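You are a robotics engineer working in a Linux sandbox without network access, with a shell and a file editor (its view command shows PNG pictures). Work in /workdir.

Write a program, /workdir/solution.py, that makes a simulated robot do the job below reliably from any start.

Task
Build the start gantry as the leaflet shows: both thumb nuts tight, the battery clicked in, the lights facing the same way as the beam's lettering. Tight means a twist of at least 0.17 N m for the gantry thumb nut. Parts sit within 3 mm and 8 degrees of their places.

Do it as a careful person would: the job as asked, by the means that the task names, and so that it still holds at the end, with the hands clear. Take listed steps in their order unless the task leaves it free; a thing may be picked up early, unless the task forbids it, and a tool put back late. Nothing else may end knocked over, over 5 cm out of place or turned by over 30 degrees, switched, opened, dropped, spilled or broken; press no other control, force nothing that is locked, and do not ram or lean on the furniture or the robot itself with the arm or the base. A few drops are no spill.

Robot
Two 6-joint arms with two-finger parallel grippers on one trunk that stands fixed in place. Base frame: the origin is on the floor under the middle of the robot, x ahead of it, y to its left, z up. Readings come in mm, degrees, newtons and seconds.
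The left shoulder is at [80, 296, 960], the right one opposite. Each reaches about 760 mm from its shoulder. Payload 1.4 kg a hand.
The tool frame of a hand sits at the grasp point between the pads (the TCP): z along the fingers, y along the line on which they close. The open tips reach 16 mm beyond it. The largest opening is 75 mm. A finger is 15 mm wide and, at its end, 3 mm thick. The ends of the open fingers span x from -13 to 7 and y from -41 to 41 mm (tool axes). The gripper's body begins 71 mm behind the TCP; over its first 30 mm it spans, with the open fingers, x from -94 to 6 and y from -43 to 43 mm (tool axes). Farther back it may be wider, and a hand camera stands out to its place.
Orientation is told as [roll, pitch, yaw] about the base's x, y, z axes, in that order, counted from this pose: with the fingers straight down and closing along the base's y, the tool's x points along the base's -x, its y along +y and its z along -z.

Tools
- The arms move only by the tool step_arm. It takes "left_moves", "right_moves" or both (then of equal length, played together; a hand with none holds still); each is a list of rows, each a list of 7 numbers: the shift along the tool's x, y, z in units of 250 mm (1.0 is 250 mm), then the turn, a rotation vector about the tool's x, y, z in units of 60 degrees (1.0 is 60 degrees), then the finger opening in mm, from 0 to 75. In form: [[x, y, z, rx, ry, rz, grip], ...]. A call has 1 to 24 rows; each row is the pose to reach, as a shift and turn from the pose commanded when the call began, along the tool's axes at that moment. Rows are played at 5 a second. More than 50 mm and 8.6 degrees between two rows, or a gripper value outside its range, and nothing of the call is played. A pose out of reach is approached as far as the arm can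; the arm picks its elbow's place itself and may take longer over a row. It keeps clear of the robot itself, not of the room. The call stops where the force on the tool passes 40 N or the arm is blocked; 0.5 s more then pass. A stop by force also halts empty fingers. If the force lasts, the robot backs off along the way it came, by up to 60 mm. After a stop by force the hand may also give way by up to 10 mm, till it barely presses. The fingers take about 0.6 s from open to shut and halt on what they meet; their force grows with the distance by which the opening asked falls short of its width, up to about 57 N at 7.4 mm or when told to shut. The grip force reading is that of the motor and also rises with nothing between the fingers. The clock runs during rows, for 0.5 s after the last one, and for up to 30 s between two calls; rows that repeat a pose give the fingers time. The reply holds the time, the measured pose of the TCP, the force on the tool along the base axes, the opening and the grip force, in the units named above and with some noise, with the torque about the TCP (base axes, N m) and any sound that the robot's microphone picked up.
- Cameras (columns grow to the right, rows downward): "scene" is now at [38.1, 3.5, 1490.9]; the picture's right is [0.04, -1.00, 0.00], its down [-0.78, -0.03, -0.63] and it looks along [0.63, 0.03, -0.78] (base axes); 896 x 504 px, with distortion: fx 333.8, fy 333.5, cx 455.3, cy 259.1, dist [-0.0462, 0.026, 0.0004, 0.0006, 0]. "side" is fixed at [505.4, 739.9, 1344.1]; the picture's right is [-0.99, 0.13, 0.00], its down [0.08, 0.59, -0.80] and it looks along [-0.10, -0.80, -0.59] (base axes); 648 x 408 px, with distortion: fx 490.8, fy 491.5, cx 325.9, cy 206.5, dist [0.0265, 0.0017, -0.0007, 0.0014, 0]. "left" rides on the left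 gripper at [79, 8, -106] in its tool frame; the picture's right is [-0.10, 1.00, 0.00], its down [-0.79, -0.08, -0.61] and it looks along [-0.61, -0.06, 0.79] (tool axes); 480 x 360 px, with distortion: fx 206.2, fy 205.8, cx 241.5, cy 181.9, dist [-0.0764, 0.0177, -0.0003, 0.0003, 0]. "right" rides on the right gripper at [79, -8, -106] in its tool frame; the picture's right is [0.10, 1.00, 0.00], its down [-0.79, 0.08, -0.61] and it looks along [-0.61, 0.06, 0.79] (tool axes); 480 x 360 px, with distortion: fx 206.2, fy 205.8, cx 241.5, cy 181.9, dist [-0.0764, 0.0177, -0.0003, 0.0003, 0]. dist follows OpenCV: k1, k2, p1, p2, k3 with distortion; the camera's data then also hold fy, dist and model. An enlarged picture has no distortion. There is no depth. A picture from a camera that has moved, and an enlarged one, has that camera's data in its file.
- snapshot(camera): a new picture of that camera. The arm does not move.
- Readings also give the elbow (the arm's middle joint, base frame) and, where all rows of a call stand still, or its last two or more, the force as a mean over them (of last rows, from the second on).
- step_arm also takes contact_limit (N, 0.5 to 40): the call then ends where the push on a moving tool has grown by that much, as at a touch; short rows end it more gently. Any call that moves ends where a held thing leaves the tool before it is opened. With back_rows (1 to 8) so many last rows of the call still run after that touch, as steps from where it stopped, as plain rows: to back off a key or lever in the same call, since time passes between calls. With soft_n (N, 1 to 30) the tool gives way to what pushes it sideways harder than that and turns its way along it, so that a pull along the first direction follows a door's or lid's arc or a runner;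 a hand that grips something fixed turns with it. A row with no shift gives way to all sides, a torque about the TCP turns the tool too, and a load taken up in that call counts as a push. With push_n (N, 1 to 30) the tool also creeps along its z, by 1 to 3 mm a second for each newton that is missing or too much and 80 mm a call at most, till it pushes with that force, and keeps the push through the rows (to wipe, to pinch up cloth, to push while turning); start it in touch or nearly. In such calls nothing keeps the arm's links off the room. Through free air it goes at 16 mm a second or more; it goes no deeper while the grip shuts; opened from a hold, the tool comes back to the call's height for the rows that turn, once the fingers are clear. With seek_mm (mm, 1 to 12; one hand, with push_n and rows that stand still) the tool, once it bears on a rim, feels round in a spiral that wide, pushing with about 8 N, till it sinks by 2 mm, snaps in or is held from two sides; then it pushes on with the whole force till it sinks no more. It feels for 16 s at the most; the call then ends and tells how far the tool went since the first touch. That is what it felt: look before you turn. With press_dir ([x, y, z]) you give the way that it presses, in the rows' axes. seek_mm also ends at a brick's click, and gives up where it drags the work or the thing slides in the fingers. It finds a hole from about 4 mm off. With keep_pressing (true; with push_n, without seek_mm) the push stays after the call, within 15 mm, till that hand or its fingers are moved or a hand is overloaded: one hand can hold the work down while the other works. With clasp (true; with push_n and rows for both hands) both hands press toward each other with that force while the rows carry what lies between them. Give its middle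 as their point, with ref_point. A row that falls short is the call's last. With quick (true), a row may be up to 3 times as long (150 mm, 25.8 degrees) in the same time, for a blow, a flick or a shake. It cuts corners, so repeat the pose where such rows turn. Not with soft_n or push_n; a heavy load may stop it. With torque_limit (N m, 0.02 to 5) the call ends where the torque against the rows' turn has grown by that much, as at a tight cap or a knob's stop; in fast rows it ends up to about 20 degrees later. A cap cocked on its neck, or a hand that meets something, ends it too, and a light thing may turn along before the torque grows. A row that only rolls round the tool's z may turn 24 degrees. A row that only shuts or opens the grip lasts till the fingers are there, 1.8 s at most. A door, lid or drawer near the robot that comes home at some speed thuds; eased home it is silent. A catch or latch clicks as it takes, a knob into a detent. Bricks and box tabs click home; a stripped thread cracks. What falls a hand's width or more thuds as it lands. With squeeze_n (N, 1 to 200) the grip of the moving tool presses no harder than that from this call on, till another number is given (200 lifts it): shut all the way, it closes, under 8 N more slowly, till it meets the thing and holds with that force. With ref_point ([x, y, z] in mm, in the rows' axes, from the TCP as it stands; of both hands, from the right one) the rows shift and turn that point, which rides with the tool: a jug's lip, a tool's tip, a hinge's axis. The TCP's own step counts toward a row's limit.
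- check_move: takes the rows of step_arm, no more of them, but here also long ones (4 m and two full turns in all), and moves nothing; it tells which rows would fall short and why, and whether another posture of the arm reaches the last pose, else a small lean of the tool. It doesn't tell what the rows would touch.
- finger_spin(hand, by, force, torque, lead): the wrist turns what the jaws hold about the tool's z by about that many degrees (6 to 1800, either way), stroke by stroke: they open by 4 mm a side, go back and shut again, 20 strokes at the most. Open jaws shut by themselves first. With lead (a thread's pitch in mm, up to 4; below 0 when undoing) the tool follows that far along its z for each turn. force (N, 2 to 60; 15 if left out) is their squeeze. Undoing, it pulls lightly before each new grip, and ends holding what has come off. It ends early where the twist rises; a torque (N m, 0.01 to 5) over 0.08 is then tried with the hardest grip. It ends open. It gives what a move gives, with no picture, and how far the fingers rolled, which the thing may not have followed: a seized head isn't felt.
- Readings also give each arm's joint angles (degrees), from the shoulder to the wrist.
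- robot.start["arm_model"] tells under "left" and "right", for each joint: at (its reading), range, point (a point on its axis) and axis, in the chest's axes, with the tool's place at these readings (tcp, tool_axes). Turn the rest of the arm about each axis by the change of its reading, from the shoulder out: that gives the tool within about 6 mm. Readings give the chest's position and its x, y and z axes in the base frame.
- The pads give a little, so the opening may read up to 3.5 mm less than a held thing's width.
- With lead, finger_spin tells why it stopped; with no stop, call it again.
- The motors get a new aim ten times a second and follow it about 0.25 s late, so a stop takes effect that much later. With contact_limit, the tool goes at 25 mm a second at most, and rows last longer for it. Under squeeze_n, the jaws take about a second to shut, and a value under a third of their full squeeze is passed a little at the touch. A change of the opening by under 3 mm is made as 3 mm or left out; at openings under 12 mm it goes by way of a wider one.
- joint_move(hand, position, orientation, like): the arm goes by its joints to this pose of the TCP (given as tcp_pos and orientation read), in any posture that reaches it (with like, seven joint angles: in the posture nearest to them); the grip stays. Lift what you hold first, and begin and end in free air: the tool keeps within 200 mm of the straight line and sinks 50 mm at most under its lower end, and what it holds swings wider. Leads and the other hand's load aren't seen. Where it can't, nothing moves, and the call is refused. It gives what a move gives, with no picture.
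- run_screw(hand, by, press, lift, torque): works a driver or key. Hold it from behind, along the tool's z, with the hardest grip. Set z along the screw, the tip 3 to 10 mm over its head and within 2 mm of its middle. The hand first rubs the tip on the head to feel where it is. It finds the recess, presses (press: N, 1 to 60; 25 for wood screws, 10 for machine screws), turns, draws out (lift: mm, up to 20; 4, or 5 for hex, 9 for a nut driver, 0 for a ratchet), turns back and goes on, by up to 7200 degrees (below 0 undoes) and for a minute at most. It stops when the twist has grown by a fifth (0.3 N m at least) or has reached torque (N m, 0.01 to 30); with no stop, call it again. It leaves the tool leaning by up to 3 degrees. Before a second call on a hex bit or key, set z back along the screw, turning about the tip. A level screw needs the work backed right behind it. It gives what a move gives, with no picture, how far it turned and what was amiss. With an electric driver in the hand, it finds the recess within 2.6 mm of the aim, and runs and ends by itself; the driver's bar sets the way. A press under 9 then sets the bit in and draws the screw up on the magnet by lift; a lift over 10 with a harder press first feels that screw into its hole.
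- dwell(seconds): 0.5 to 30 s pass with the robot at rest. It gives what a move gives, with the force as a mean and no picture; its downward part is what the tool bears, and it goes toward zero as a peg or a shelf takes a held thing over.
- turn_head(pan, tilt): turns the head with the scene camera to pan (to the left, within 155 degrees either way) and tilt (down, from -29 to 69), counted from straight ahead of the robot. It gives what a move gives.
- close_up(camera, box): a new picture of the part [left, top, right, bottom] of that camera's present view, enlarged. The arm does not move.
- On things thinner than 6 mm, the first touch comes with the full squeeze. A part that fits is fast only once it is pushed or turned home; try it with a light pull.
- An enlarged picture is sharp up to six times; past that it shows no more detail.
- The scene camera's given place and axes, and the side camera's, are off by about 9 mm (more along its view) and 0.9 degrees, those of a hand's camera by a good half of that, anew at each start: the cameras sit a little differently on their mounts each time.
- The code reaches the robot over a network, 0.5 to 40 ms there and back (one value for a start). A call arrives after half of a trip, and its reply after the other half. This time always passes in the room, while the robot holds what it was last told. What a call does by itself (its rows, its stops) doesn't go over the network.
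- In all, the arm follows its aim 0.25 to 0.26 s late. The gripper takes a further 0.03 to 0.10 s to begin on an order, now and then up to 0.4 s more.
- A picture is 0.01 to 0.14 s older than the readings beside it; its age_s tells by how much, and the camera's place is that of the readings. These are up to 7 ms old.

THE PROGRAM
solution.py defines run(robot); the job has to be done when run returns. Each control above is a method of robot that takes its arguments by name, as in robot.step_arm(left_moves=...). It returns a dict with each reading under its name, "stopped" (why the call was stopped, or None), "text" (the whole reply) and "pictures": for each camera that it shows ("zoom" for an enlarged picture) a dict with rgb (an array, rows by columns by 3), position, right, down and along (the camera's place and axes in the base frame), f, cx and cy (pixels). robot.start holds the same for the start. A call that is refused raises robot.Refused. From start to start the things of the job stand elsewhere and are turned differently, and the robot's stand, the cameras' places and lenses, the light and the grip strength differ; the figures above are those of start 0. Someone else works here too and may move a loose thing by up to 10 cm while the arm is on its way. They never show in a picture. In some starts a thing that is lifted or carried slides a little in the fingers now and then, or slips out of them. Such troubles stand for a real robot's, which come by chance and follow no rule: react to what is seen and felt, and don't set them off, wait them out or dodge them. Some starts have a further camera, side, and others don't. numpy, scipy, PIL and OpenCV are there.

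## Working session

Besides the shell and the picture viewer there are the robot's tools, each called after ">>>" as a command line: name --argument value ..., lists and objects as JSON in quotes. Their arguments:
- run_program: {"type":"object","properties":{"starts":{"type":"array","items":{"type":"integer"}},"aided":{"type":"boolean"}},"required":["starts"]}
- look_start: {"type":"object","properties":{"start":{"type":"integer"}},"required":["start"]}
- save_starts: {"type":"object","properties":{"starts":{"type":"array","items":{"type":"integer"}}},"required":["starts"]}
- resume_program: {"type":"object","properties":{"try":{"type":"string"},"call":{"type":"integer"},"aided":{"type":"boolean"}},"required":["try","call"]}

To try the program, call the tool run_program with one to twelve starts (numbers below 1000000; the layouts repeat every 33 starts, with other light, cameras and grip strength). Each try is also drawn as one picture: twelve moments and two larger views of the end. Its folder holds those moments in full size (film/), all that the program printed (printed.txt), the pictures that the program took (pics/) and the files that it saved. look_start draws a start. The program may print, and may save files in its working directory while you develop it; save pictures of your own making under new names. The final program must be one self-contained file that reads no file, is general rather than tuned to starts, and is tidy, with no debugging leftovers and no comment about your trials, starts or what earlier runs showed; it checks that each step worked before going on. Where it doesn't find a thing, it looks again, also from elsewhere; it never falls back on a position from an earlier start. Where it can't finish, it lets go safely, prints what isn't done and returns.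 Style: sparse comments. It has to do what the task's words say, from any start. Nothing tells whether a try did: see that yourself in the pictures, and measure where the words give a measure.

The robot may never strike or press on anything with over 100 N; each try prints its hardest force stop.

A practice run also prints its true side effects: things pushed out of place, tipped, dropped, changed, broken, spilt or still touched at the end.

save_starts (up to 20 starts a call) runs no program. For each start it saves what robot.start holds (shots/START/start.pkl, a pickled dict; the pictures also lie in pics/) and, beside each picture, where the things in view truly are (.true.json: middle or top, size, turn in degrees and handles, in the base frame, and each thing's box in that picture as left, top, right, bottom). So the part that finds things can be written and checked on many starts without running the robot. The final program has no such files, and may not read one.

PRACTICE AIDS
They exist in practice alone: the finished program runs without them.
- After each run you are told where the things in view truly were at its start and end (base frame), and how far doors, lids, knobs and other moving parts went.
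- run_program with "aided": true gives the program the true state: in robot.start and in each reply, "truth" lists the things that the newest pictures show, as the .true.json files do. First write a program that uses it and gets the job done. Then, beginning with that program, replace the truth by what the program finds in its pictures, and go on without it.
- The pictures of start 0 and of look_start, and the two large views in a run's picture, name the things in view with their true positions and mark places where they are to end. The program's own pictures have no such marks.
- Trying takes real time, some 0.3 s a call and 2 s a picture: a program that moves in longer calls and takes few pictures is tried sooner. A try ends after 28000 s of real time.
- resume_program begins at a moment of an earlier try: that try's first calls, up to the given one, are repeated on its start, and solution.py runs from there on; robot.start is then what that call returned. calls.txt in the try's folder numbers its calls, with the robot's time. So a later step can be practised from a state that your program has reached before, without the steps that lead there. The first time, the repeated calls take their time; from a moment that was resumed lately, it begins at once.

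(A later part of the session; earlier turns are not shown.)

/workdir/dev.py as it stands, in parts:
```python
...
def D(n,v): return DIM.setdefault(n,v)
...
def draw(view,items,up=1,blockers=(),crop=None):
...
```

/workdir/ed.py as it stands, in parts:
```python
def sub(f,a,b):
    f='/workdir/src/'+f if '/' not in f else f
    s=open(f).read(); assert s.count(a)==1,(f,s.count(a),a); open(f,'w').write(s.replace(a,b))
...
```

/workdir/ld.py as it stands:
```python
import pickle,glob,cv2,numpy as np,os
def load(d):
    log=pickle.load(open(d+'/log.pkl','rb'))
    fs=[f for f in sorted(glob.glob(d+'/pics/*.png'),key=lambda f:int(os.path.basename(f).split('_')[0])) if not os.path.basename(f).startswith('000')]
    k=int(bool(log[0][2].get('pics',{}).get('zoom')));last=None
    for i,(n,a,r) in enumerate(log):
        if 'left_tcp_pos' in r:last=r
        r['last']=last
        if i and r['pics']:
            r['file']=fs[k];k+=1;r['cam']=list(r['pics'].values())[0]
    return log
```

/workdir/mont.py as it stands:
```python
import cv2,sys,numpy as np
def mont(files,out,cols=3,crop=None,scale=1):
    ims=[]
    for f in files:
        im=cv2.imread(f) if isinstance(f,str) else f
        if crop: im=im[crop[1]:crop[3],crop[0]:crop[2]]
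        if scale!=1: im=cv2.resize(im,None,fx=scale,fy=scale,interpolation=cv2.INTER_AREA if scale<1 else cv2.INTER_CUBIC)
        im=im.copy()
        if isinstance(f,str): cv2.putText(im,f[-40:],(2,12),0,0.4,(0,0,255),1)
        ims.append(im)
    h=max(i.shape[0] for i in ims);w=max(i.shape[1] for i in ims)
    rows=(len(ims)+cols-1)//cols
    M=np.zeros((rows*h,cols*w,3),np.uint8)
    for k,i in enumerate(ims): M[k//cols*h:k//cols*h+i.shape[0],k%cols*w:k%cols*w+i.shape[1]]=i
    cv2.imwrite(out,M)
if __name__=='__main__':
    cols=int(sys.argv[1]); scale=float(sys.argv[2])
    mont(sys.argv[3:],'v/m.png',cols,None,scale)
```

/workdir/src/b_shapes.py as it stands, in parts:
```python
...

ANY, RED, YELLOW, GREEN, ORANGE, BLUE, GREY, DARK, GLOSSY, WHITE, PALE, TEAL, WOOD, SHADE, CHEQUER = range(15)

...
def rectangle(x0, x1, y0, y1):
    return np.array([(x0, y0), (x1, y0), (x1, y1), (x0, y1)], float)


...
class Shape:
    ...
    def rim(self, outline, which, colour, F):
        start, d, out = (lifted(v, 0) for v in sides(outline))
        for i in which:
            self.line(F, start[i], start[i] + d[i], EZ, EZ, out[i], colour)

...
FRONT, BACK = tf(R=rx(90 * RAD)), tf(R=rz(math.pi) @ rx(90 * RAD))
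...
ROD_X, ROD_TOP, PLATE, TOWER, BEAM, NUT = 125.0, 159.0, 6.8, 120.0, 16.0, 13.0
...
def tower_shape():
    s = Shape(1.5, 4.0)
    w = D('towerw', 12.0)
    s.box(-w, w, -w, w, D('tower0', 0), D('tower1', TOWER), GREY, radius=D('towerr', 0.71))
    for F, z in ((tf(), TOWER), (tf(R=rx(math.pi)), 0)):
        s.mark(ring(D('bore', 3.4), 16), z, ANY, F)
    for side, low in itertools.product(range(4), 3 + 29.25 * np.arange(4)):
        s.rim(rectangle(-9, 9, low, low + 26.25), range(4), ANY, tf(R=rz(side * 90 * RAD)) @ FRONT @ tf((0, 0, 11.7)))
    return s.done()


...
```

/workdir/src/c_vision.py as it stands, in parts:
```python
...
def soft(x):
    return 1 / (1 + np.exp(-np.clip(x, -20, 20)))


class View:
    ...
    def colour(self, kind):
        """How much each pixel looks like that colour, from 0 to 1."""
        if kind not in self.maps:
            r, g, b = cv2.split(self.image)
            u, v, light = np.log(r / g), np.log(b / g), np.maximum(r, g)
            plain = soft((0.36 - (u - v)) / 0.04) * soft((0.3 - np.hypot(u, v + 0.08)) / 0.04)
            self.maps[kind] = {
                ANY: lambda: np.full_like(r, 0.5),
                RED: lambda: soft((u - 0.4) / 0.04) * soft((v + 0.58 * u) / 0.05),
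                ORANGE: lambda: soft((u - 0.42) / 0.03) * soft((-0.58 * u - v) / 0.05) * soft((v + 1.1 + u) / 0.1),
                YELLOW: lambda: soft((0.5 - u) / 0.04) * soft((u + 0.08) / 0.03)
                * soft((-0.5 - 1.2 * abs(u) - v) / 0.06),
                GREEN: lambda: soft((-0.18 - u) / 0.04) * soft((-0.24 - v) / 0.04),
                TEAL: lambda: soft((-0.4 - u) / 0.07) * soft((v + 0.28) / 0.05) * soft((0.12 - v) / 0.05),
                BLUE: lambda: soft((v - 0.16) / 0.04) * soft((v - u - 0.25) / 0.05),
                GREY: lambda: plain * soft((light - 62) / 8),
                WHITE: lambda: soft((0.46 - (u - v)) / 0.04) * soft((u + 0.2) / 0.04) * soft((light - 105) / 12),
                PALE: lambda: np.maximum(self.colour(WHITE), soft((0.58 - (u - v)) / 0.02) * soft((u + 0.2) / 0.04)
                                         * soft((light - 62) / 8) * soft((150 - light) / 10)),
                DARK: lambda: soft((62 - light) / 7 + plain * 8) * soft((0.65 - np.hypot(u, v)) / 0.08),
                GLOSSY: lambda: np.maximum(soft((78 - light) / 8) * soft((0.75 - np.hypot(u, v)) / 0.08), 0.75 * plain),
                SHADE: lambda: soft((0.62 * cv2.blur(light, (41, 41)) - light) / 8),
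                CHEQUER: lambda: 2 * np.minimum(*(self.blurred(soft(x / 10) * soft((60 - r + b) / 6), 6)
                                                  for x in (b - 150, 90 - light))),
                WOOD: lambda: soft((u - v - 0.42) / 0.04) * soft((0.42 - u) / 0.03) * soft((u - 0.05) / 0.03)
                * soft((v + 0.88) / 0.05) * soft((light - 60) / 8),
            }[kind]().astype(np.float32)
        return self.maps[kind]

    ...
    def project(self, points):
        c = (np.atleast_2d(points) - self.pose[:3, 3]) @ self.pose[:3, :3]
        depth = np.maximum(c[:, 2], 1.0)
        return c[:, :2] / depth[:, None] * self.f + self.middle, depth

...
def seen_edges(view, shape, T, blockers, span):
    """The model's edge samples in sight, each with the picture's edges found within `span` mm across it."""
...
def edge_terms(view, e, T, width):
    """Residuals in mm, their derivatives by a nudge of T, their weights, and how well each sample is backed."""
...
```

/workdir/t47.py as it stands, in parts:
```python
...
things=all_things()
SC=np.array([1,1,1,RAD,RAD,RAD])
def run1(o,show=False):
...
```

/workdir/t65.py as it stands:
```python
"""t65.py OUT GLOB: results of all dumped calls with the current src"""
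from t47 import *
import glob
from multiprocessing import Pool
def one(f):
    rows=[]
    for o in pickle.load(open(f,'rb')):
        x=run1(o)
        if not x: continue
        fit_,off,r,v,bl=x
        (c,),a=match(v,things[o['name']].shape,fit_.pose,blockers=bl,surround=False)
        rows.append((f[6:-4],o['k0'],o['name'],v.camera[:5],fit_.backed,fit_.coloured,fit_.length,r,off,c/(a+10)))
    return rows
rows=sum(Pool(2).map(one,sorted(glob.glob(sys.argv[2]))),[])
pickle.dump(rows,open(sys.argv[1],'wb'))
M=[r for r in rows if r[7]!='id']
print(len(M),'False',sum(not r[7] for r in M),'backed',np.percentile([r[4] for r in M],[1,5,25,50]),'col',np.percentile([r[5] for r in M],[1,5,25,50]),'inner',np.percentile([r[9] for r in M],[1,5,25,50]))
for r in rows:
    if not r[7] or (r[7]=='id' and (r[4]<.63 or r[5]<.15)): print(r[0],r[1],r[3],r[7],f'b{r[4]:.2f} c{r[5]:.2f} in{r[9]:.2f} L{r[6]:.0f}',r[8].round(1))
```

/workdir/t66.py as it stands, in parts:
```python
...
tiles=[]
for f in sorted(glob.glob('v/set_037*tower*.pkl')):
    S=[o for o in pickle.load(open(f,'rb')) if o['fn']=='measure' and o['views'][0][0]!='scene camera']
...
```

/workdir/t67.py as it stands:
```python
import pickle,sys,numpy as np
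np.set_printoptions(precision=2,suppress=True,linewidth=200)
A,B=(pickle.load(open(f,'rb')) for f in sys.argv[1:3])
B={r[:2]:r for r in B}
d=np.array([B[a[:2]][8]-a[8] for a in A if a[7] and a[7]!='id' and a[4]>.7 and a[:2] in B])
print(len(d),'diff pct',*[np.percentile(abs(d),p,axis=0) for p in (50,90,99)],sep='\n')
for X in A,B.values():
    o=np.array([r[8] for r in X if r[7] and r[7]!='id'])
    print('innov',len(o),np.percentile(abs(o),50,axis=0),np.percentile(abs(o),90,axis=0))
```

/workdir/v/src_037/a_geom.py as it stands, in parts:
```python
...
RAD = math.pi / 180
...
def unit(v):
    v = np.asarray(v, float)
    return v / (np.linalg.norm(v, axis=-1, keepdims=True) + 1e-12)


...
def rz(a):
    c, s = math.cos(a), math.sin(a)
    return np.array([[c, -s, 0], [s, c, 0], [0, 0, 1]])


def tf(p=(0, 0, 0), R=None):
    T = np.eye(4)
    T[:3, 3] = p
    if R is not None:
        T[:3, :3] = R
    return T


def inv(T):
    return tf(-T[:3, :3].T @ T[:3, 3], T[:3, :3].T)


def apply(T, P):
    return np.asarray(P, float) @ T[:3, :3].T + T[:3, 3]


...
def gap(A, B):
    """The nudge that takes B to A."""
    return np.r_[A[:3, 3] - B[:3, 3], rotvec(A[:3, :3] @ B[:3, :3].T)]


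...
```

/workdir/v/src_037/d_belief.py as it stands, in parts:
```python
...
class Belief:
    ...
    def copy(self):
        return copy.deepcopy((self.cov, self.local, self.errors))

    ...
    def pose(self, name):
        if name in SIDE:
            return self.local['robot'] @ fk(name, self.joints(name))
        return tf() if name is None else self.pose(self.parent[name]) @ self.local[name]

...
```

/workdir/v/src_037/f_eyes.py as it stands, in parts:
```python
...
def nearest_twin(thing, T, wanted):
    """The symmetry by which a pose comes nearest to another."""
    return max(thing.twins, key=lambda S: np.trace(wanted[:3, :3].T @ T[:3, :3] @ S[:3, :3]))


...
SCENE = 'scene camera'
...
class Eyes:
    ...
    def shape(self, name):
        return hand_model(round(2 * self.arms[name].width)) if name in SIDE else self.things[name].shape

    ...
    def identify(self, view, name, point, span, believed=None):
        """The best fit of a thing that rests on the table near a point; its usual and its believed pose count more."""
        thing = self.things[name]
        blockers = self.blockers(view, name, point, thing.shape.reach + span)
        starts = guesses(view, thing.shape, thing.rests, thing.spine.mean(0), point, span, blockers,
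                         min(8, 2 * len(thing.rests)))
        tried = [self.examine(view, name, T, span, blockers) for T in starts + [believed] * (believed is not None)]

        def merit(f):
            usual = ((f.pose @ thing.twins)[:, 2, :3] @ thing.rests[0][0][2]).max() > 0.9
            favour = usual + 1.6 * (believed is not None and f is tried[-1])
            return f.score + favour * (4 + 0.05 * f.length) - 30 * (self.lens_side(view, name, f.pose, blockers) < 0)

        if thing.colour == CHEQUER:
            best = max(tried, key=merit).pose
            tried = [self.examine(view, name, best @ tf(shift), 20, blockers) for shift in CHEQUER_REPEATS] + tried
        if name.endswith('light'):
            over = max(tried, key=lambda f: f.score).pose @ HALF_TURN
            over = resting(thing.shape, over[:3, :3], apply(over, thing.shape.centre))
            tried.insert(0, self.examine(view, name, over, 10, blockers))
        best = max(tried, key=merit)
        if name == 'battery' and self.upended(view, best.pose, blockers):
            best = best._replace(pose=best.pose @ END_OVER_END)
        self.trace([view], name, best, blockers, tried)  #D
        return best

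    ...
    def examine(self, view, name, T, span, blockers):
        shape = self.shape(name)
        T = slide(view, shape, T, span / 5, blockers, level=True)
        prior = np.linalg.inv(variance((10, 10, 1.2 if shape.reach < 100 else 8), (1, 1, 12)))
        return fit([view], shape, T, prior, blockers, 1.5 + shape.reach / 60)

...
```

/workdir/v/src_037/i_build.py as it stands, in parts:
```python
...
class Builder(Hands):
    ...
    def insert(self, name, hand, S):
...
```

```bash
cd /workdir && cat > p1.py <<'E'
from ed import *
sub('src/b_shapes.py',"""    for side, low in itertools.product(range(4), 3 + 29.25 * np.arange(4)):
        s.rim(rectangle(-9, 9, low, low + 26.25), range(4), ANY, tf(R=rz(side * 90 * RAD)) @ FRONT @ tf((0, 0, 11.7)))
""","""    for side, middle in itertools.product(range(4), TOWER / 2 + D('bay', 29.25) * np.arange(-1.5, 2)):
        F = tf(R=rz(side * 90 * RAD)) @ FRONT @ tf((0, middle, D('bayd', 11.7)))
        s.rim(rectangle(-D('bayw', 9), D('bayw', 9), -D('bayh', 13.1), D('bayh', 13.1)), range(4), ANY, F)
""")
E
python3 p1.py; cat > t68.py <<'E'
from t47 import *
import glob
V=[]
for f in sorted(glob.glob('v/set_037*tower*.pkl')):
    for o in pickle.load(open(f,'rb'))[::3]:
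        if o['fn']!='measure': continue
        x=run1(o)
        if x and x[2] and x[0].backed>.7 and x[3].camera!=SCENE: V.append((x[3],x[0].pose,x[4]))
print(len(V))
# residuals of lattice edges at the joint fit, by kind and by view direction
sh=things['tower 1'].shape
rows=[]
for v,T,bl in V:
    e=seen_edges(v,sh,T,bl,1.5)
    E=sh.edges[LAST[0]] if False else None
    import t47,dev
    idx=dev.LAST[0];E=sh.edges[idx]
    r,J,w,back=edge_terms(v,e,T,0.45)
    eye=apply(inv(T),v.pose[:3,3]);sight=unit(eye-E[:,:3])
    lat=(E[:,17]==ANY)&(abs(E[:,8])<.1)
    facing=(sight*E[:,6:9]).sum(1);tan=(sight*E[:,12:15]).sum(1)/np.maximum(facing,.05)
    fore=np.hypot(1,tan)
    for k in np.nonzero(back>.6)[0]:
        kind=(1+(abs(E[k,14])>.5)) if lat[k] else (3+(abs(E[k,5])<.5)) if E[k,17]!=ANY else 0
        rows.append((kind,facing[k],tan[k],r[k]*(fore[k] if lat[k] else 1),E[k,2],E[k,14]))
R_=np.array(rows)
for kind in (1,2):
    for lo,hi in ((-9,-2),(-2,-1),(-1,-.5),(-.5,0),(0,.5),(.5,1),(1,2),(2,9)):
        x=R_[(R_[:,0]==kind)&(R_[:,2]>lo)&(R_[:,2]<=hi),3]
        print(kind,lo,hi,len(x),np.percentile(x,[10,50,90]) if len(x) else '')
x=R_[R_[:,0]==2]
for z in np.unique(x[:,4].round()): 
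    y=x[(x[:,4].round()==z)&(abs(x[:,2])<.7)];print(z,len(y),np.percentile(y[:,3],[10,50,90]))
for kind in (3,4): print(kind,np.percentile(R_[R_[:,0]==kind,3],[10,50,90]))
E
OMP_NUM_THREADS=1 python3 t68.py
```

```text
184
1 -9 -2 2684 [-0.86  0.13  0.94]
1 -2 -1 642 [-0.03  0.3   0.54]
1 -1 -0.5 1870 [-0.09  0.1   0.39]
1 -0.5 0 15283 [-0.12  0.07  0.28]
1 0 0.5 2868 [-0.12  0.    0.15]
1 0.5 1 1578 [-0.1   0.01  0.09]
1 1 2 1332 [-0.27 -0.04  0.11]
1 2 9 2025 [-0.74 -0.09  0.32]
2 -9 -2 1109 [-0.84  0.06  1.92]
2 -2 -1 2231 [-0.63 -0.11  0.17]
2 -1 -0.5 3428 [-0.3  -0.07  0.11]
2 -0.5 0 3557 [-0.15  0.01  0.18]
2 0 0.5 3846 [-0.12 -0.01  0.11]
2 0.5 1 2867 [-0.24 -0.07  0.06]
2 1 2 1749 [-0.46 -0.16  0.06]
2 2 9 968 [-0.85 -0.17  0.35]
3.0 538 [-0.2  -0.03  0.08]
29.0 1112 [-0.17 -0.02  0.13]
32.0 1156 [-0.21 -0.01  0.12]
58.0 1483 [-0.14 -0.02  0.1 ]
62.0 1540 [-0.17  0.01  0.17]
88.0 1666 [-0.14 -0.03  0.13]
91.0 1634 [-0.16 -0.01  0.13]
117.0 1281 [-0.16 -0.01  0.15]
3 [-0.25 -0.    0.22]
4 [-0.18  0.04  0.26]
```

```bash
cd /workdir && cat > p1.py <<'E'
from ed import *
sub('src/b_shapes.py',"D('tower1', TOWER), GREY,","D('tower1', TOWER), DULL,")
sub('src/b_shapes.py',"GREY, DARK, GLOSSY, WHITE, PALE, TEAL, WOOD, SHADE, CHEQUER = range(15)","GREY, DULL, DARK, GLOSSY, WHITE, PALE, TEAL, WOOD, SHADE, CHEQUER = range(16)")
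sub('src/c_vision.py',"""                WHITE: lambda""","""                DULL: lambda: np.maximum(self.colour(GREY), soft((0.56 - (u - v)) / 0.03) * soft((u + 0.2) / 0.04)
                                         * soft((light - 36) / 6) * soft((140 - light) / 10)),
                WHITE: lambda""")
E
python3 p1.py; export OMP_NUM_THREADS=1; python3 t65.py v/tw_c.pkl 'v/set_037*tower*.pkl'; python3 t67.py v/tw_b.pkl v/tw_c.pkl
```

```text
631 False 7 backed [0.64 0.67 0.72 0.76] col [-0.36 -0.07  0.28  0.53] inner [0.42 0.61 0.83 0.93]
037_start117_tower83 50 right id b0.31 c0.04 in0.80 L567 [  4.9  -1.    1.7  -1.1  -0.2 -28.3]
037_start117_tower83 57 right id b0.51 c-0.15 in0.87 L364 [-2.5 -0.6  1.6 -0.   0.4 -0.9]
037_start143_tower116 12 right False b0.66 c0.02 in0.91 L720 [-2.3 -1.1  2.8  0.  -1.5 -2.9]
037_start143_tower116 17 right False b0.67 c0.04 in0.94 L701 [-2.3 -0.6  2.7 -0.2 -1.3 -2.6]
037_start143_tower116 27 right False b0.68 c0.09 in0.94 L724 [-3.1 -1.   2.4  0.2 -1.6 -0.1]
037_start143_tower116 67 left  False b0.65 c0.41 in0.73 L589 [-0.5 -7.7 -0.2  0.7  0.3 -1.1]
037_start144_tower166 45 left  id b0.35 c0.08 in0.62 L874 [-14.6  -6.5  -1.3   1.    0.5   8.8]
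037_start144_tower166 46 left  False b0.24 c-0.58 in0.13 L614 [-6.1 -3.1 -0.8 -0.   0.5  0.6]
037_start144_tower166 47 left  id b0.35 c0.79 in0.96 L738 [163.5 -42.1  12.1 -14.2  88.7 -18.1]
037_start144_tower166 48 left  id b0.41 c0.27 in0.97 L428 [   3.1 -117.    13.6  -86.3  -24.8   -5.2]
037_start147_tower176 67 right False b0.65 c0.27 in0.93 L759 [-1.3  2.  -1.1  0.7 -0.4 -0.1]
037_start150_tower55 45 right id b0.45 c0.06 in0.95 L491 [ -2.   13.6  -0.5  -0.6   0.4 -12.4]
037_start150_tower55 52 right id b0.33 c0.06 in0.91 L465 [  4.5   0.8   1.2  -0.4   0.4 -41.3]
037_start163_tower86 45 left  id b0.64 c-0.11 in0.70 L542 [-1.   0.8 -0.9 -0.3  0.3  0.5]
037_start163_tower86 63 right False b0.52 c-0.13 in0.73 L664 [ 1.2 -0.9 -3.8  0.5  1.2 -4.6]
495
diff pct
[0.01 0.01 0.01 0.01 0.01 0.02]
[0.05 0.04 0.05 0.05 0.05 0.07]
[0.23 0.43 0.21 0.27 0.21 0.32]
innov 621 [0.24 0.37 0.45 0.12 0.13 0.2 ] [1.09 1.15 1.61 0.46 0.45 0.72]
innov 624 [0.25 0.38 0.45 0.12 0.13 0.19] [1.04 1.15 1.71 0.46 0.47 0.76]
```

```bash
cd /workdir && export OMP_NUM_THREADS=1; for d in runs/037_start* runs/036_start*; do echo "${d#runs/} '' 0 get_ready"; done | xargs -P1 -L1 python3 t61.py 2>&1 | grep -v "^Trying\|^ \|replay" | tr '\n' ' '; ls v/set_03*_0.pkl | wc -l
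```

```text
037_start111 33 037_start117 29 037_start132 26 037_start135 27 037_start138 29 037_start143 28 037_start144 32 037_start147 29 037_start150 29 037_start153 26 037_start156 27 037_start163 26 036_start110 28 036_start111 32 036_start114 26 036_start117 29 036_start120 27 17
```

```bash
cd /workdir && export OMP_NUM_THREADS=1; cat > t69.py <<'E'
from t47 import *
import glob
from multiprocessing import Pool
def one(f):
    rows=[]
    for o in pickle.load(open(f,'rb')):
        if o['fn']!='identify': continue
        t=time.time();x=run1(o)
        fit_,off,r,v,bl=x
        rows.append((f[6:-7],o['k0'],o['name'],v.camera[:5],fit_.backed,fit_.coloured,fit_.length,fit_.pose,time.time()-t))
    return rows
rows=sum(Pool(2).map(one,sorted(glob.glob('v/set_03*_0.pkl'))),[])
pickle.dump(rows,open(sys.argv[1],'wb'))
for n in ('leaflet','base','beam','rack','battery','flag','light','tower','nut'):
    X=[r for r in rows if n in r[2]]
    print(n,f'{np.mean([r[8] for r in X]):.2f}s',' '.join(f'{r[4]:.2f}' for r in X))
E
python3 t69.py v/id_new.pkl; mv src src_new; cp -r v/src_037 src; python3 t69.py v/id_old.pkl; rm -r src; mv src_new src
```

```text
leaflet 0.06s 0.89 0.89 0.89 0.90 0.89 0.89 0.90 0.89 0.89 0.89 0.89 0.90 0.89 0.90 0.89 0.89 0.90
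base 0.68s 0.87 0.88 0.88 0.86 0.15 0.87 0.87 0.86 0.89 0.17 0.87 0.87 0.87 0.88 0.15 0.86 0.86 0.88 0.88 0.86
beam 1.24s 0.76 0.78 0.84 0.68 0.49 0.39 0.28 0.79 0.79 0.68 0.53 0.41 0.28 0.85 0.85 0.72 0.78 0.79 0.83 0.68 0.46 0.40 0.33 0.80 0.85 0.71
rack 0.07s 0.83 0.81 0.85 0.87 0.83 0.82 0.86 0.85 0.85 0.87 0.84 0.82 0.86 0.87 0.87 0.88 0.87
battery 0.31s 0.82 0.81 0.78 0.84 0.77 0.81 0.83 0.76 0.84 0.85 0.82 0.82 0.54 0.75 0.84 0.78 0.82 0.73
flag 0.62s 0.81 0.85 0.85 0.84 0.85 0.85 0.85 0.85 0.86 0.38 0.78 0.46 0.19 0.81 0.85 0.85 0.85 0.86 0.85 0.77
light 0.31s 0.75 0.86 0.67 0.82 0.69 0.71 0.79 0.10 0.83 0.71 0.80 0.64 0.81 0.79 0.77 0.81 0.69 0.16 0.73 0.73 0.82 0.64 0.70 0.70 0.70 0.82 0.85 0.77 0.78 0.85 0.74 0.77 0.85 0.68 0.81 0.69 0.19 0.69 0.76 0.21 0.08 0.84 0.72 0.86 0.69 0.84 0.81 0.79 0.65 0.68 0.09 0.78 0.74 0.78 0.71
tower 0.19s 0.48 0.48 0.80 0.83 0.80 0.52 0.52 0.36 0.80 0.53 0.08 0.79 0.78 0.83 0.74 0.76 0.77 0.76 0.79 0.43 0.52 0.42 0.80 0.55 0.79 0.12 0.72 0.76 0.80 0.64 0.81 0.82 0.78 0.76 0.77 0.82 0.78 0.49 0.55 0.78 0.61 0.47 0.14 0.75 0.81 0.73 0.75 0.80 0.78 0.83 0.76 0.81 0.83
nut 0.16s 0.80 0.78 0.81 0.81 0.79 0.80 0.83 0.78 0.79 0.80 0.81 0.82 0.83 0.76 0.81 0.82 0.82 0.77 0.80 0.80 0.79 0.78 0.80 0.82 0.79 0.78 0.84 0.77 0.81 0.80 0.79 0.81 0.79 0.78
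leaflet 0.05s 0.89 0.89 0.89 0.90 0.89 0.89 0.90 0.89 0.89 0.89 0.89 0.90 0.89 0.90 0.89 0.89 0.90
base 0.66s 0.87 0.88 0.88 0.86 0.14 0.87 0.87 0.86 0.89 0.17 0.87 0.87 0.88 0.88 0.14 0.86 0.86 0.88 0.88 0.86
beam 1.24s 0.76 0.78 0.84 0.68 0.53 0.41 0.28 0.79 0.79 0.68 0.55 0.41 0.28 0.85 0.81 0.72 0.78 0.79 0.83 0.68 0.54 0.40 0.27 0.80 0.85 0.71
rack 0.08s 0.83 0.81 0.85 0.87 0.83 0.82 0.86 0.85 0.85 0.87 0.84 0.82 0.86 0.87 0.87 0.88 0.87
battery 0.32s 0.82 0.81 0.76 0.83 0.77 0.81 0.84 0.76 0.85 0.85 0.82 0.82 0.54 0.75 0.84 0.78 0.82 0.73
flag 0.44s 0.81 0.85 0.86 0.84 0.85 0.85 0.85 0.86 0.86 0.27 0.37 0.46 0.28 0.81 0.85 0.85 0.85 0.86 0.85 0.84
light 0.32s 0.75 0.86 0.67 0.82 0.69 0.71 0.79 0.10 0.83 0.71 0.80 0.64 0.81 0.79 0.77 0.81 0.69 0.16 0.73 0.73 0.82 0.64 0.70 0.70 0.70 0.82 0.85 0.77 0.78 0.85 0.74 0.77 0.85 0.68 0.81 0.69 0.19 0.69 0.76 0.21 0.08 0.84 0.72 0.86 0.69 0.84 0.81 0.79 0.65 0.68 0.09 0.78 0.74 0.78 0.71
tower 0.16s 0.67 0.64 0.78 0.82 0.55 0.70 0.69 0.33 0.60 0.71 0.33 0.55 0.80 0.86 0.72 0.81 0.82 0.80 0.60 0.51 0.70 0.37 0.60 0.68 0.55 0.39 0.72 0.81 0.85 0.85 0.84 0.85 0.76 0.83 0.76 0.82 0.53 0.56 0.74 0.56 0.75 0.56 0.40 0.74 0.86 0.74 0.82 0.85 0.82 0.86 0.79 0.86 0.83
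nut 0.16s 0.80 0.78 0.81 0.81 0.79 0.80 0.83 0.78 0.79 0.80 0.81 0.82 0.83 0.76 0.81 0.82 0.82 0.77 0.80 0.80 0.79 0.78 0.80 0.82 0.79 0.78 0.84 0.77 0.81 0.80 0.79 0.81 0.79 0.78
```

```bash
cd /workdir && export OMP_NUM_THREADS=1; sed -n 16,40p dev.py; cat > t70.py <<'E'
from t47 import *
A,B=(pickle.load(open(f,'rb')) for f in ('v/id_old.pkl','v/id_new.pkl'))
ims=[]
for a,b in zip(A,B):
    if 'tower' in a[2] and min(a[4],b[4])<.65 and max(a[4],b[4])>.5:
        o=next(o for o in pickle.load(open(f'v/set_{a[0]}_0.pkl','rb')) if o['k0']==a[1])
        f,off,r,v,bl=run1(o)
        print(a[:3],f'{a[4]:.2f} {b[4]:.2f} now {f.backed:.2f} c{f.coloured:.2f}',gap(f.pose@nearest_twin(things['tower 1'],f.pose,a[7]),a[7])/SC)
        im=draw(v,[(things['tower 1'].shape,f.pose)],blockers=bl)
        c=v.project(apply(f.pose,(0,0,60)))[0][0].astype(int)
        im=cv2.copyMakeBorder(im,300,300,300,300,0)[c[1]+300-180:c[1]+300+180,c[0]+300-130:c[0]+300+130].copy()
        cv2.putText(im,f'{a[0][-3:]} {a[4]:.2f} {f.backed:.2f}',(0,14),0,.6,(0,0,255),2);ims.append(im)
while len(ims)%6: ims.append(0*ims[0])
cv2.imwrite('v/m.png',np.vstack([np.hstack(ims[i:i+6]) for i in range(0,len(ims),6)]))
E
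python3 t70.py
```

```text
    im=np.clip(view.image[...,::-1],0,255).astype(np.uint8).copy()
    if up!=1: im=cv2.resize(im,None,fx=up,fy=up,interpolation=cv2.INTER_CUBIC)
    al=[]
    for shape,T in items:
        e=seen_edges(view,shape,T,blockers,.5)
        if e is None: continue
        b=edge_terms(view,e,T,.2)[3]
        for (u,v),k in zip((e['uv']+.5)*up-.5,b): cv2.circle(im,(int(u*16),int(v*16)),14,(0,255,0) if k>.5 else (255,0,255),-1,cv2.LINE_AA,4)
        al.append(e['uv']*up)
    if crop and al:
        al=np.vstack(al);c=(al.min(0)+al.max(0))/2;x=int(np.clip(c[0]-crop[0]/2,0,max(0,im.shape[1]-crop[0])));y=int(np.clip(c[1]-crop[1]/2,0,max(0,im.shape[0]-crop[1])));im=im[y:y+crop[1],x:x+crop[0]]
    return im
def shapes():
    return {'gantry base':base_shape(),'gantry beam':beam_shape(),'truss tower':tower_shape(),'gantry thumb nut':nut_shape(),'block battery':battery_shape(),'red start light':light_shape(RED),'yellow start light':light_shape(YELLOW),'green start light':light_shape(GREEN),'chequered flag':flag_shape()}
def nearest_truth(r,th,name):
    v=campose(r['cam']);c=r['cam'];best=None
    for t in th:
        if t['name']==name:
            d=(t['centre']-v[:3,3])@v[:3,:3];e=np.hypot(d[0]/d[2]*c['f']+c['cx']-(448 if c['position'][2]>1400 else 240),d[1]/d[2]*c['f']+c['cy']-(252 if c['position'][2]>1400 else 180))
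            if best is None or e<best[0]: best=(e,t)
    return best[1]
SC=np.array([1,1,1,RAD,RAD,RAD])
def spread(a,b): return np.linalg.inv(variance(a,b))
def dimfit(obs,keys,iters=4,widths=(1.2,.8,.5,.3,.2,.2),prior=1.0):
    """obs: list of dicts(views=[(view,maker)],T,belief,expected); makers build shapes from DIM."""Traceback (most recent call last):
  File "/workdir/t70.py", line 6, in <module>
    o=next(o for o in pickle.load(open(f'v/set_{a[0]}_0.pkl','rb')) if o['k0']==a[1])
                                  ~~~~^^^^^^^^^^^^^^^^^^^^^^^^^^^^
FileNotFoundError: [Errno 2] No such file or directory: 'v/set_036_start11_0.pkl'
```

View /workdir/v/m.png

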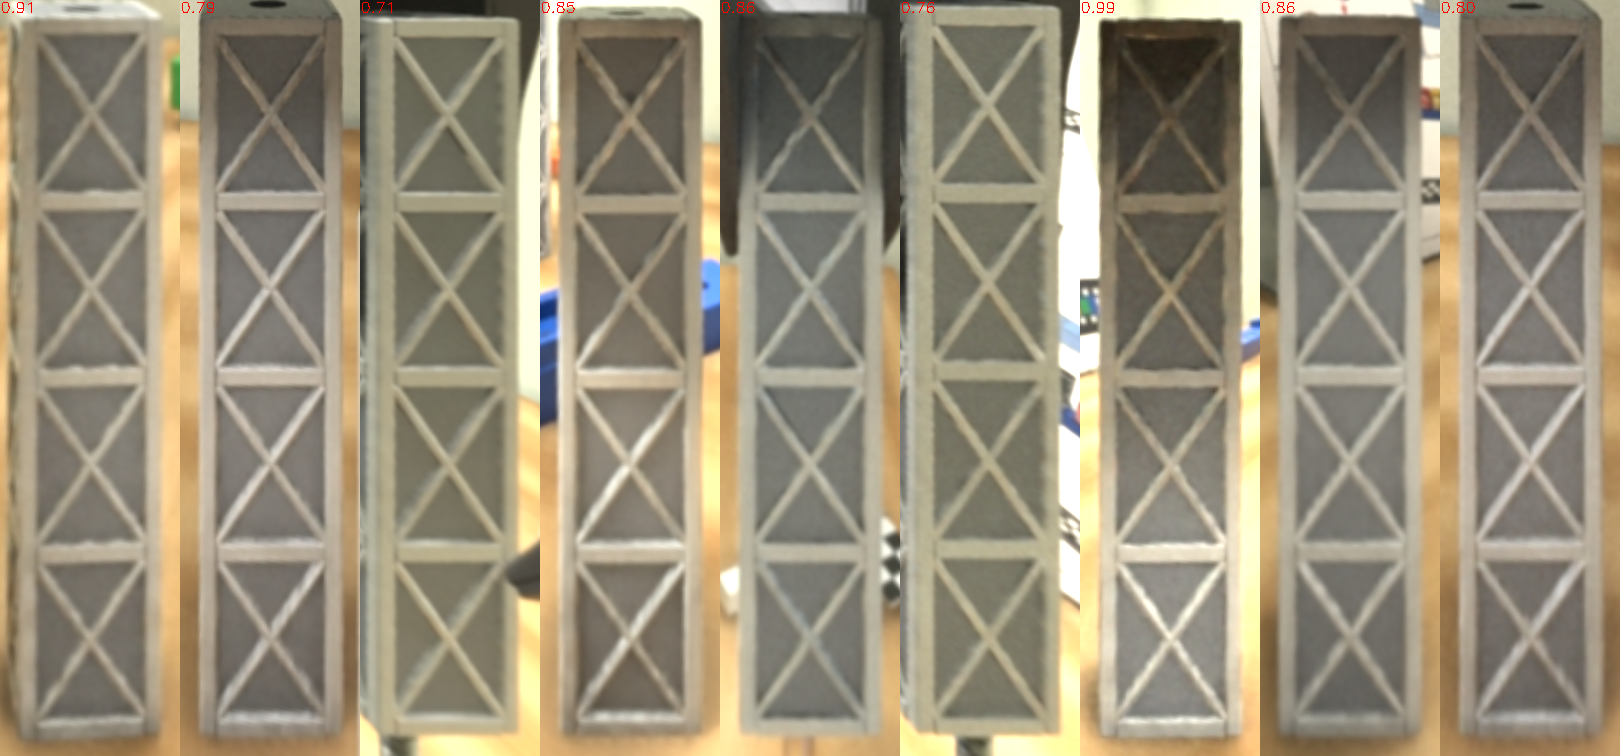

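```bash
cd /workdir && export OMP_NUM_THREADS=1; sed -i 's/f\[6:-7\]/f[6:-6]/' t69.py; python3 - <<'E'
import pickle,glob
fs=sorted(glob.glob('v/set_03*_0.pkl'))
names=[f[6:-6] for f in fs for o in pickle.load(open(f,'rb')) if o['fn']=='identify']
for p in ('v/id_old.pkl','v/id_new.pkl'):
    A=pickle.load(open(p,'rb'));pickle.dump([(n,)+a[1:] for n,a in zip(names,A)],open(p,'wb'))
E
python3 t70.py
```

```text
('036_start110', 11, 'tower 1') 0.67 0.48 now 0.48 c0.62 [-1.51  1.08  0.18  0.01  0.18 -9.22]
('036_start110', 12, 'tower 1') 0.64 0.48 now 0.48 c0.59 [-1.63  0.22  0.34 -0.37  0.2  -9.26]
('036_start111', 11, 'tower 1') 0.55 0.80 now 0.80 c0.63 [-33.35 -21.24   0.03  -0.31  -0.07 -29.19]
('036_start111', 12, 'tower 1') 0.70 0.52 now 0.52 c0.85 [ -3.44  -1.4    0.52  -0.73   1.24 -13.27]
('036_start111', 13, 'tower 1') 0.69 0.52 now 0.52 c0.85 [ -2.07  -0.77   0.55  -0.34   0.52 -12.38]
('036_start111', 15, 'tower 2') 0.60 0.80 now 0.80 c0.89 [-16.27  -8.58  -0.03   0.82  -0.7    2.6 ]
('036_start111', 16, 'tower 2') 0.71 0.53 now 0.53 c0.81 [ 0.1  -0.07  0.14  0.02 -0.12 -4.64]
('036_start111', 18, 'tower 2') 0.55 0.79 now 0.79 c0.90 [-17.07 -10.57  -0.25   0.11  -1.19  -4.57]
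('037_start111', 12, 'tower 1') 0.60 0.79 now 0.79 c0.62 [-16.62  -8.71   0.18  -0.39   1.44   2.46]
('037_start111', 13, 'tower 1') 0.51 0.43 now 0.43 c0.67 [-0.26 -0.52  0.01 -1.17  1.21 -1.47]
('037_start111', 14, 'tower 1') 0.70 0.52 now 0.52 c0.85 [ -2.38  -0.83   0.39  -0.43   0.78 -12.66]
('037_start111', 16, 'tower 2') 0.60 0.80 now 0.80 c0.90 [-16.25  -8.57  -0.14   1.12  -1.14   2.52]
('037_start111', 17, 'tower 2') 0.68 0.55 now 0.55 c0.77 [ 0.47  0.68 -0.08  0.38 -0.03 -4.46]
('037_start111', 18, 'tower 2') 0.55 0.79 now 0.79 c0.90 [-17.08 -10.62  -0.19   0.06  -1.13  -4.92]
('037_start132', 12, 'tower 2') 0.85 0.64 now 0.64 c0.94 [-1.1  -0.79 -0.25 -0.4   0.52 14.61]
('037_start144', 12, 'tower 1') 0.53 0.78 now 0.78 c0.60 [-22.31 -13.83   0.22  -0.02   0.26 -18.59]
('037_start144', 13, 'tower 1') 0.56 0.49 now 0.49 c0.69 [ 6.03  4.02 -0.21  0.8  -0.44  0.52]
('037_start144', 14, 'tower 1') 0.74 0.55 now 0.55 c0.85 [ -3.87  -1.92   0.41  -1.08   1.42 -13.31]
('037_start144', 15, 'tower 2') 0.56 0.78 now 0.78 c0.88 [-22.67 -15.02   0.19  -0.12   0.23 -25.15]
('037_start144', 16, 'tower 2') 0.75 0.61 now 0.61 c0.85 [-0.91 -0.65  0.66 -0.19  0.15  1.  ]
('037_start144', 17, 'tower 2') 0.56 0.47 now 0.47 c0.82 [-0.32 -0.21 -0.33  1.48 -1.92  2.35]
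```

View /workdir/v/m.png

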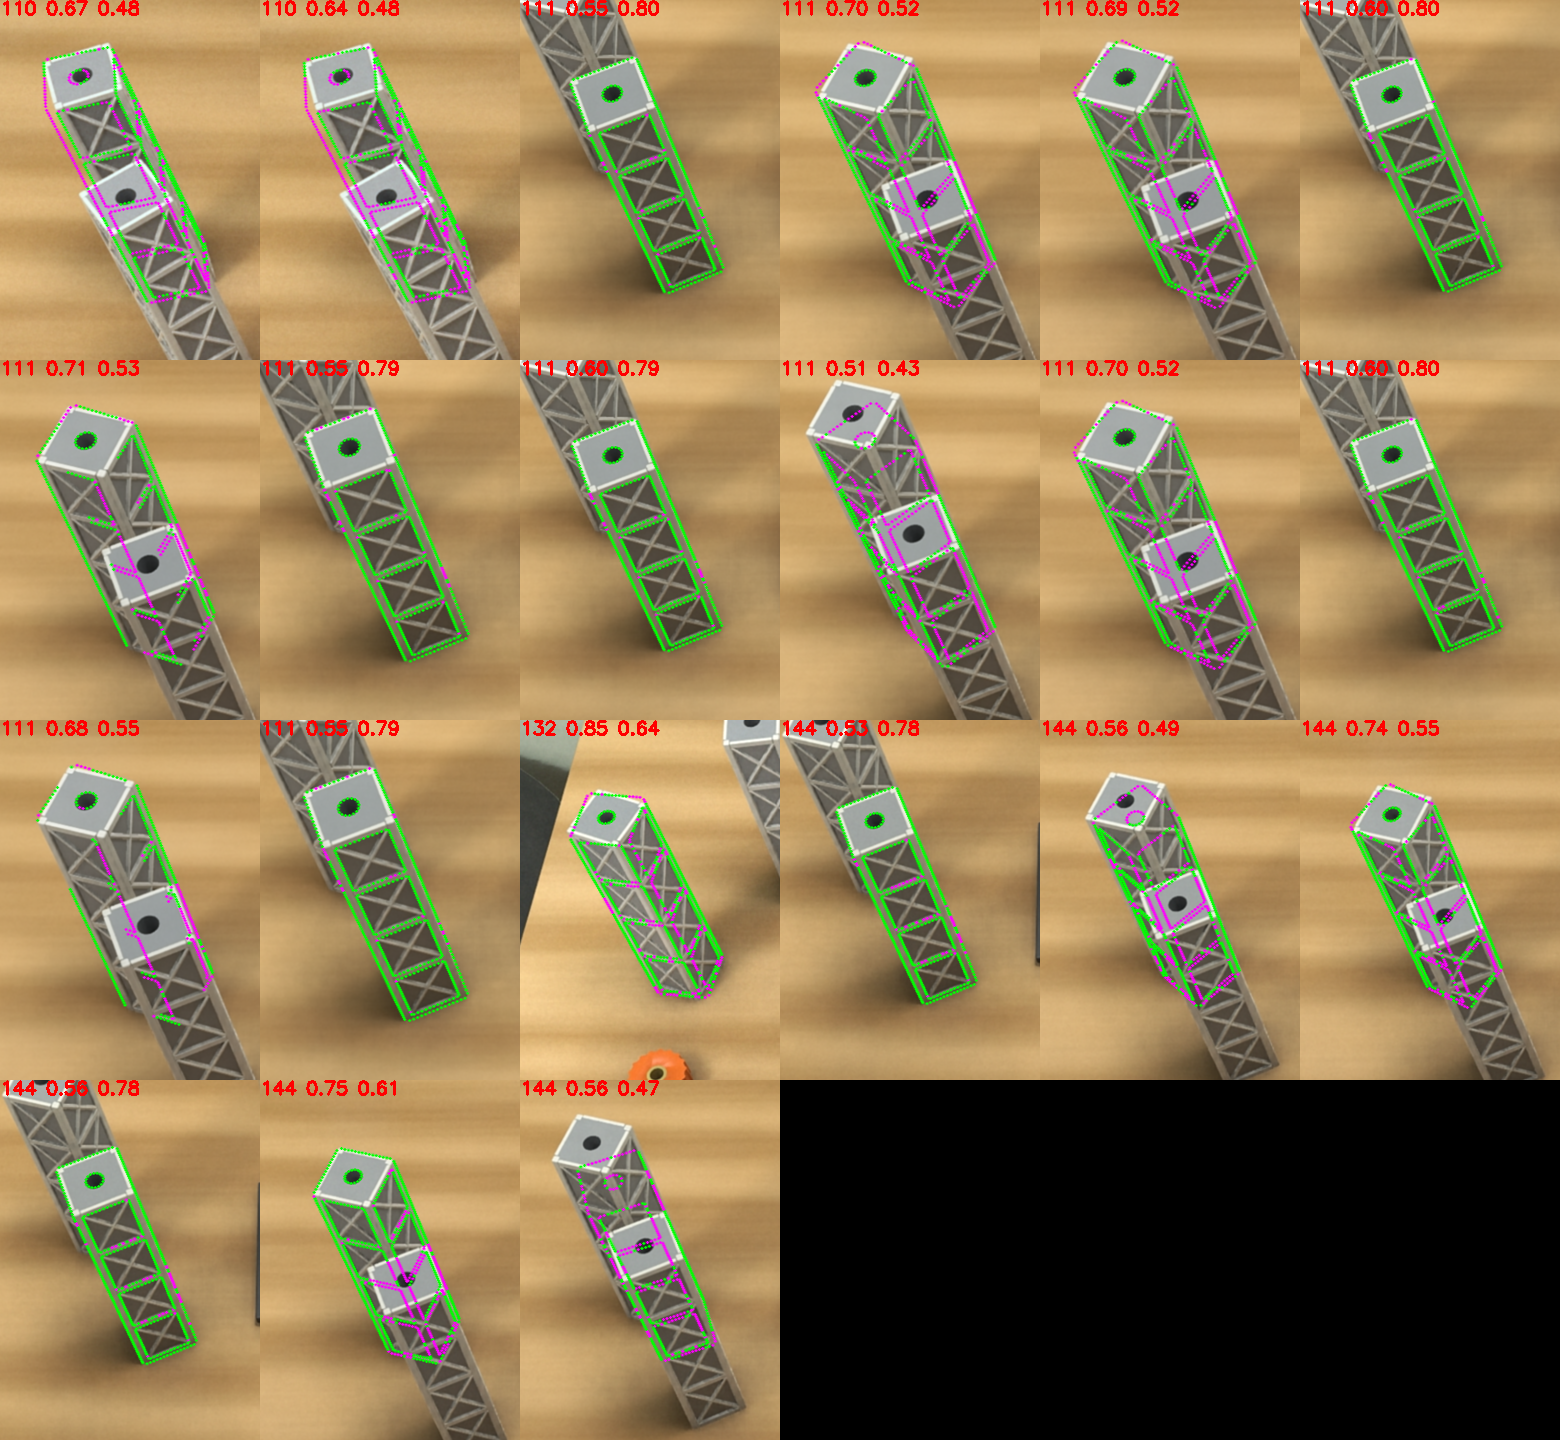

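```bash
cd /workdir && export OMP_NUM_THREADS=1; cat > p1.py <<'E'
from ed import *
sub('src/f_eyes.py',"""        if name.endswith('light'):
            over =""","""        best = max(tried, key=merit)
        for mm in (-14, -7, 7, 14) if best.backed < 0.75 else ():
            centre = apply(best.pose, thing.shape.centre)
            turned = tf(centre, rz(min(1 / thing.shape.reach, RAD) * mm)) @ tf(-centre) @ best.pose
            tried.insert(0, self.examine(view, name, turned, 10, blockers))
        if name.endswith('light'):
            over =""")
E
python3 p1.py; python3 t70.py; python3 t69.py v/id_new2.pkl;  python3 t65.py v/tw_d.pkl 'v/set_037*tower*.pkl'
```

```text
('036_start110', 11, 'tower 1') 0.67 0.48 now 0.55 c0.61 [-2.73 -1.43  0.63 -0.53  1.06 -0.31]
('036_start110', 12, 'tower 1') 0.64 0.48 now 0.56 c0.61 [-3.39 -2.49  0.79 -1.01  1.27 -0.23]
('036_start111', 11, 'tower 1') 0.55 0.80 now 0.80 c0.63 [-33.35 -21.24   0.03  -0.31  -0.07 -29.19]
('036_start111', 12, 'tower 1') 0.70 0.52 now 0.60 c0.85 [-0.81 -0.49  1.39  0.07 -0.15  0.5 ]
('036_start111', 13, 'tower 1') 0.69 0.52 now 0.60 c0.84 [-0.82 -0.48  1.43  0.07 -0.15  0.49]
('036_start111', 15, 'tower 2') 0.60 0.80 now 0.80 c0.89 [-16.27  -8.58  -0.03   0.82  -0.7    2.6 ]
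('036_start111', 16, 'tower 2') 0.71 0.53 now 0.54 c0.84 [-1.15 -0.63  0.98 -0.09  0.18  2.25]
('036_start111', 18, 'tower 2') 0.55 0.79 now 0.79 c0.90 [-17.07 -10.57  -0.25   0.11  -1.19  -4.57]
('037_start111', 12, 'tower 1') 0.60 0.79 now 0.79 c0.62 [-16.62  -8.71   0.18  -0.39   1.44   2.46]
('037_start111', 13, 'tower 1') 0.51 0.43 now 0.44 c0.69 [-0.26  0.01 -0.01 -1.13  2.47 -1.8 ]
('037_start111', 14, 'tower 1') 0.70 0.52 now 0.60 c0.84 [-0.78 -0.49  1.21  0.03 -0.1   0.68]
('037_start111', 16, 'tower 2') 0.60 0.80 now 0.80 c0.90 [-16.25  -8.57  -0.14   1.12  -1.14   2.52]
('037_start111', 17, 'tower 2') 0.68 0.55 now 0.55 c0.83 [-1.3  -0.71  0.43 -0.27  0.49  0.82]
('037_start111', 18, 'tower 2') 0.55 0.79 now 0.79 c0.90 [-17.08 -10.62  -0.19   0.06  -1.13  -4.92]
('037_start132', 12, 'tower 2') 0.85 0.64 now 0.82 c0.95 [-0.9  -0.62  0.88 -0.1   0.05  0.49]
('037_start144', 12, 'tower 1') 0.53 0.78 now 0.78 c0.60 [-22.31 -13.83   0.22  -0.02   0.26 -18.59]
('037_start144', 13, 'tower 1') 0.56 0.49 now 0.49 c0.74 [ 9.15  6.2  -0.08  0.33 -0.7   4.79]
('037_start144', 14, 'tower 1') 0.74 0.55 now 0.60 c0.85 [-0.67 -0.49  0.81 -0.09 -0.    0.54]
('037_start144', 15, 'tower 2') 0.56 0.78 now 0.78 c0.88 [-22.67 -15.02   0.19  -0.12   0.23 -25.15]
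('037_start144', 16, 'tower 2') 0.75 0.61 now 0.61 c0.85 [-0.91 -0.65  0.66 -0.19  0.15  1.  ]
('037_start144', 17, 'tower 2') 0.56 0.47 now 0.47 c0.82 [ 3.08  1.67 -0.2   1.86 -2.47  2.81]
leaflet 0.06s 0.89 0.89 0.89 0.90 0.89 0.89 0.90 0.89 0.89 0.89 0.89 0.90 0.89 0.90 0.89 0.89 0.90
base 0.76s 0.87 0.88 0.88 0.86 0.15 0.87 0.87 0.86 0.89 0.17 0.87 0.87 0.87 0.88 0.15 0.86 0.86 0.88 0.88 0.86
beam 1.40s 0.76 0.78 0.84 0.67 0.59 0.41 0.28 0.79 0.79 0.68 0.65 0.41 0.28 0.85 0.85 0.72 0.78 0.79 0.83 0.68 0.46 0.40 0.33 0.80 0.85 0.72
rack 0.08s 0.83 0.81 0.85 0.87 0.83 0.82 0.86 0.85 0.85 0.87 0.84 0.82 0.86 0.87 0.87 0.88 0.87
battery 0.34s 0.82 0.81 0.78 0.84 0.77 0.81 0.83 0.76 0.84 0.85 0.82 0.82 0.55 0.75 0.84 0.78 0.82 0.73
flag 0.68s 0.81 0.85 0.85 0.84 0.85 0.85 0.85 0.85 0.86 0.38 0.78 0.52 0.31 0.81 0.85 0.85 0.85 0.86 0.85 0.77
light 0.37s 0.75 0.86 0.70 0.82 0.69 0.72 0.79 0.15 0.83 0.71 0.80 0.65 0.81 0.79 0.77 0.81 0.69 0.14 0.73 0.73 0.82 0.64 0.70 0.70 0.71 0.82 0.85 0.77 0.78 0.85 0.74 0.77 0.85 0.68 0.81 0.69 0.18 0.69 0.76 0.22 0.09 0.84 0.73 0.86 0.69 0.84 0.81 0.79 0.67 0.68 0.10 0.78 0.74 0.78 0.71
tower 0.26s 0.55 0.56 0.80 0.83 0.80 0.60 0.60 0.42 0.80 0.54 0.14 0.79 0.78 0.83 0.74 0.76 0.77 0.76 0.79 0.44 0.60 0.42 0.80 0.55 0.79 0.12 0.72 0.76 0.80 0.82 0.81 0.82 0.78 0.76 0.77 0.82 0.78 0.49 0.60 0.78 0.61 0.47 0.20 0.75 0.81 0.73 0.75 0.80 0.78 0.83 0.76 0.81 0.83
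nut 0.17s 0.80 0.78 0.81 0.81 0.79 0.80 0.83 0.78 0.79 0.80 0.81 0.82 0.83 0.76 0.81 0.82 0.82 0.77 0.80 0.80 0.79 0.78 0.80 0.82 0.79 0.78 0.84 0.77 0.81 0.80 0.79 0.81 0.79 0.78
631 False 7 backed [0.64 0.67 0.72 0.76] col [-0.36 -0.07  0.28  0.53] inner [0.42 0.61 0.83 0.93]
037_start117_tower83 50 right id b0.50 c-0.12 in0.84 L402 [-1.6  2.8  0.8 -1.2 -0.  -0.8]
037_start117_tower83 57 right id b0.72 c-0.16 in0.82 L363 [ 0.6 -0.3  1.6  0.1  0.3 -1.7]
037_start143_tower116 12 right False b0.66 c0.02 in0.91 L720 [-2.3 -1.1  2.8  0.  -1.5 -2.9]
037_start143_tower116 17 right False b0.67 c0.04 in0.94 L701 [-2.3 -0.6  2.7 -0.2 -1.3 -2.6]
037_start143_tower116 27 right False b0.68 c0.09 in0.94 L724 [-3.1 -1.   2.4  0.2 -1.6 -0.1]
037_start143_tower116 67 left  False b0.65 c0.41 in0.73 L589 [-0.5 -7.7 -0.2  0.7  0.3 -1.1]
037_start144_tower166 46 left  False b0.24 c-0.58 in0.13 L614 [-6.1 -3.1 -0.8 -0.   0.5  0.6]
037_start144_tower166 47 left  id b0.35 c0.79 in0.96 L738 [163.5 -42.1  12.1 -14.2  88.7 -18.1]
037_start144_tower166 48 left  id b0.44 c0.25 in0.96 L437 [   0.1 -118.2   13.   -86.6  -23.1   -7.4]
037_start147_tower176 67 right False b0.65 c0.27 in0.93 L759 [-1.3  2.  -1.1  0.7 -0.4 -0.1]
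037_start150_tower55 45 right id b0.70 c-0.06 in0.96 L333 [-0.6 -0.7  2.  -0.2  0.4 -0.9]
037_start150_tower55 52 right id b0.47 c0.00 in0.95 L340 [-2.8 12.8 -1.3 -0.3  0.3 -7.2]
037_start163_tower86 45 left  id b0.72 c-0.09 in0.71 L544 [-0.5 -0.5 -1.  -0.5  0.6 -6.5]
037_start163_tower86 63 right False b0.52 c-0.13 in0.73 L664 [ 1.2 -0.9 -3.8  0.5  1.2 -4.6]
```

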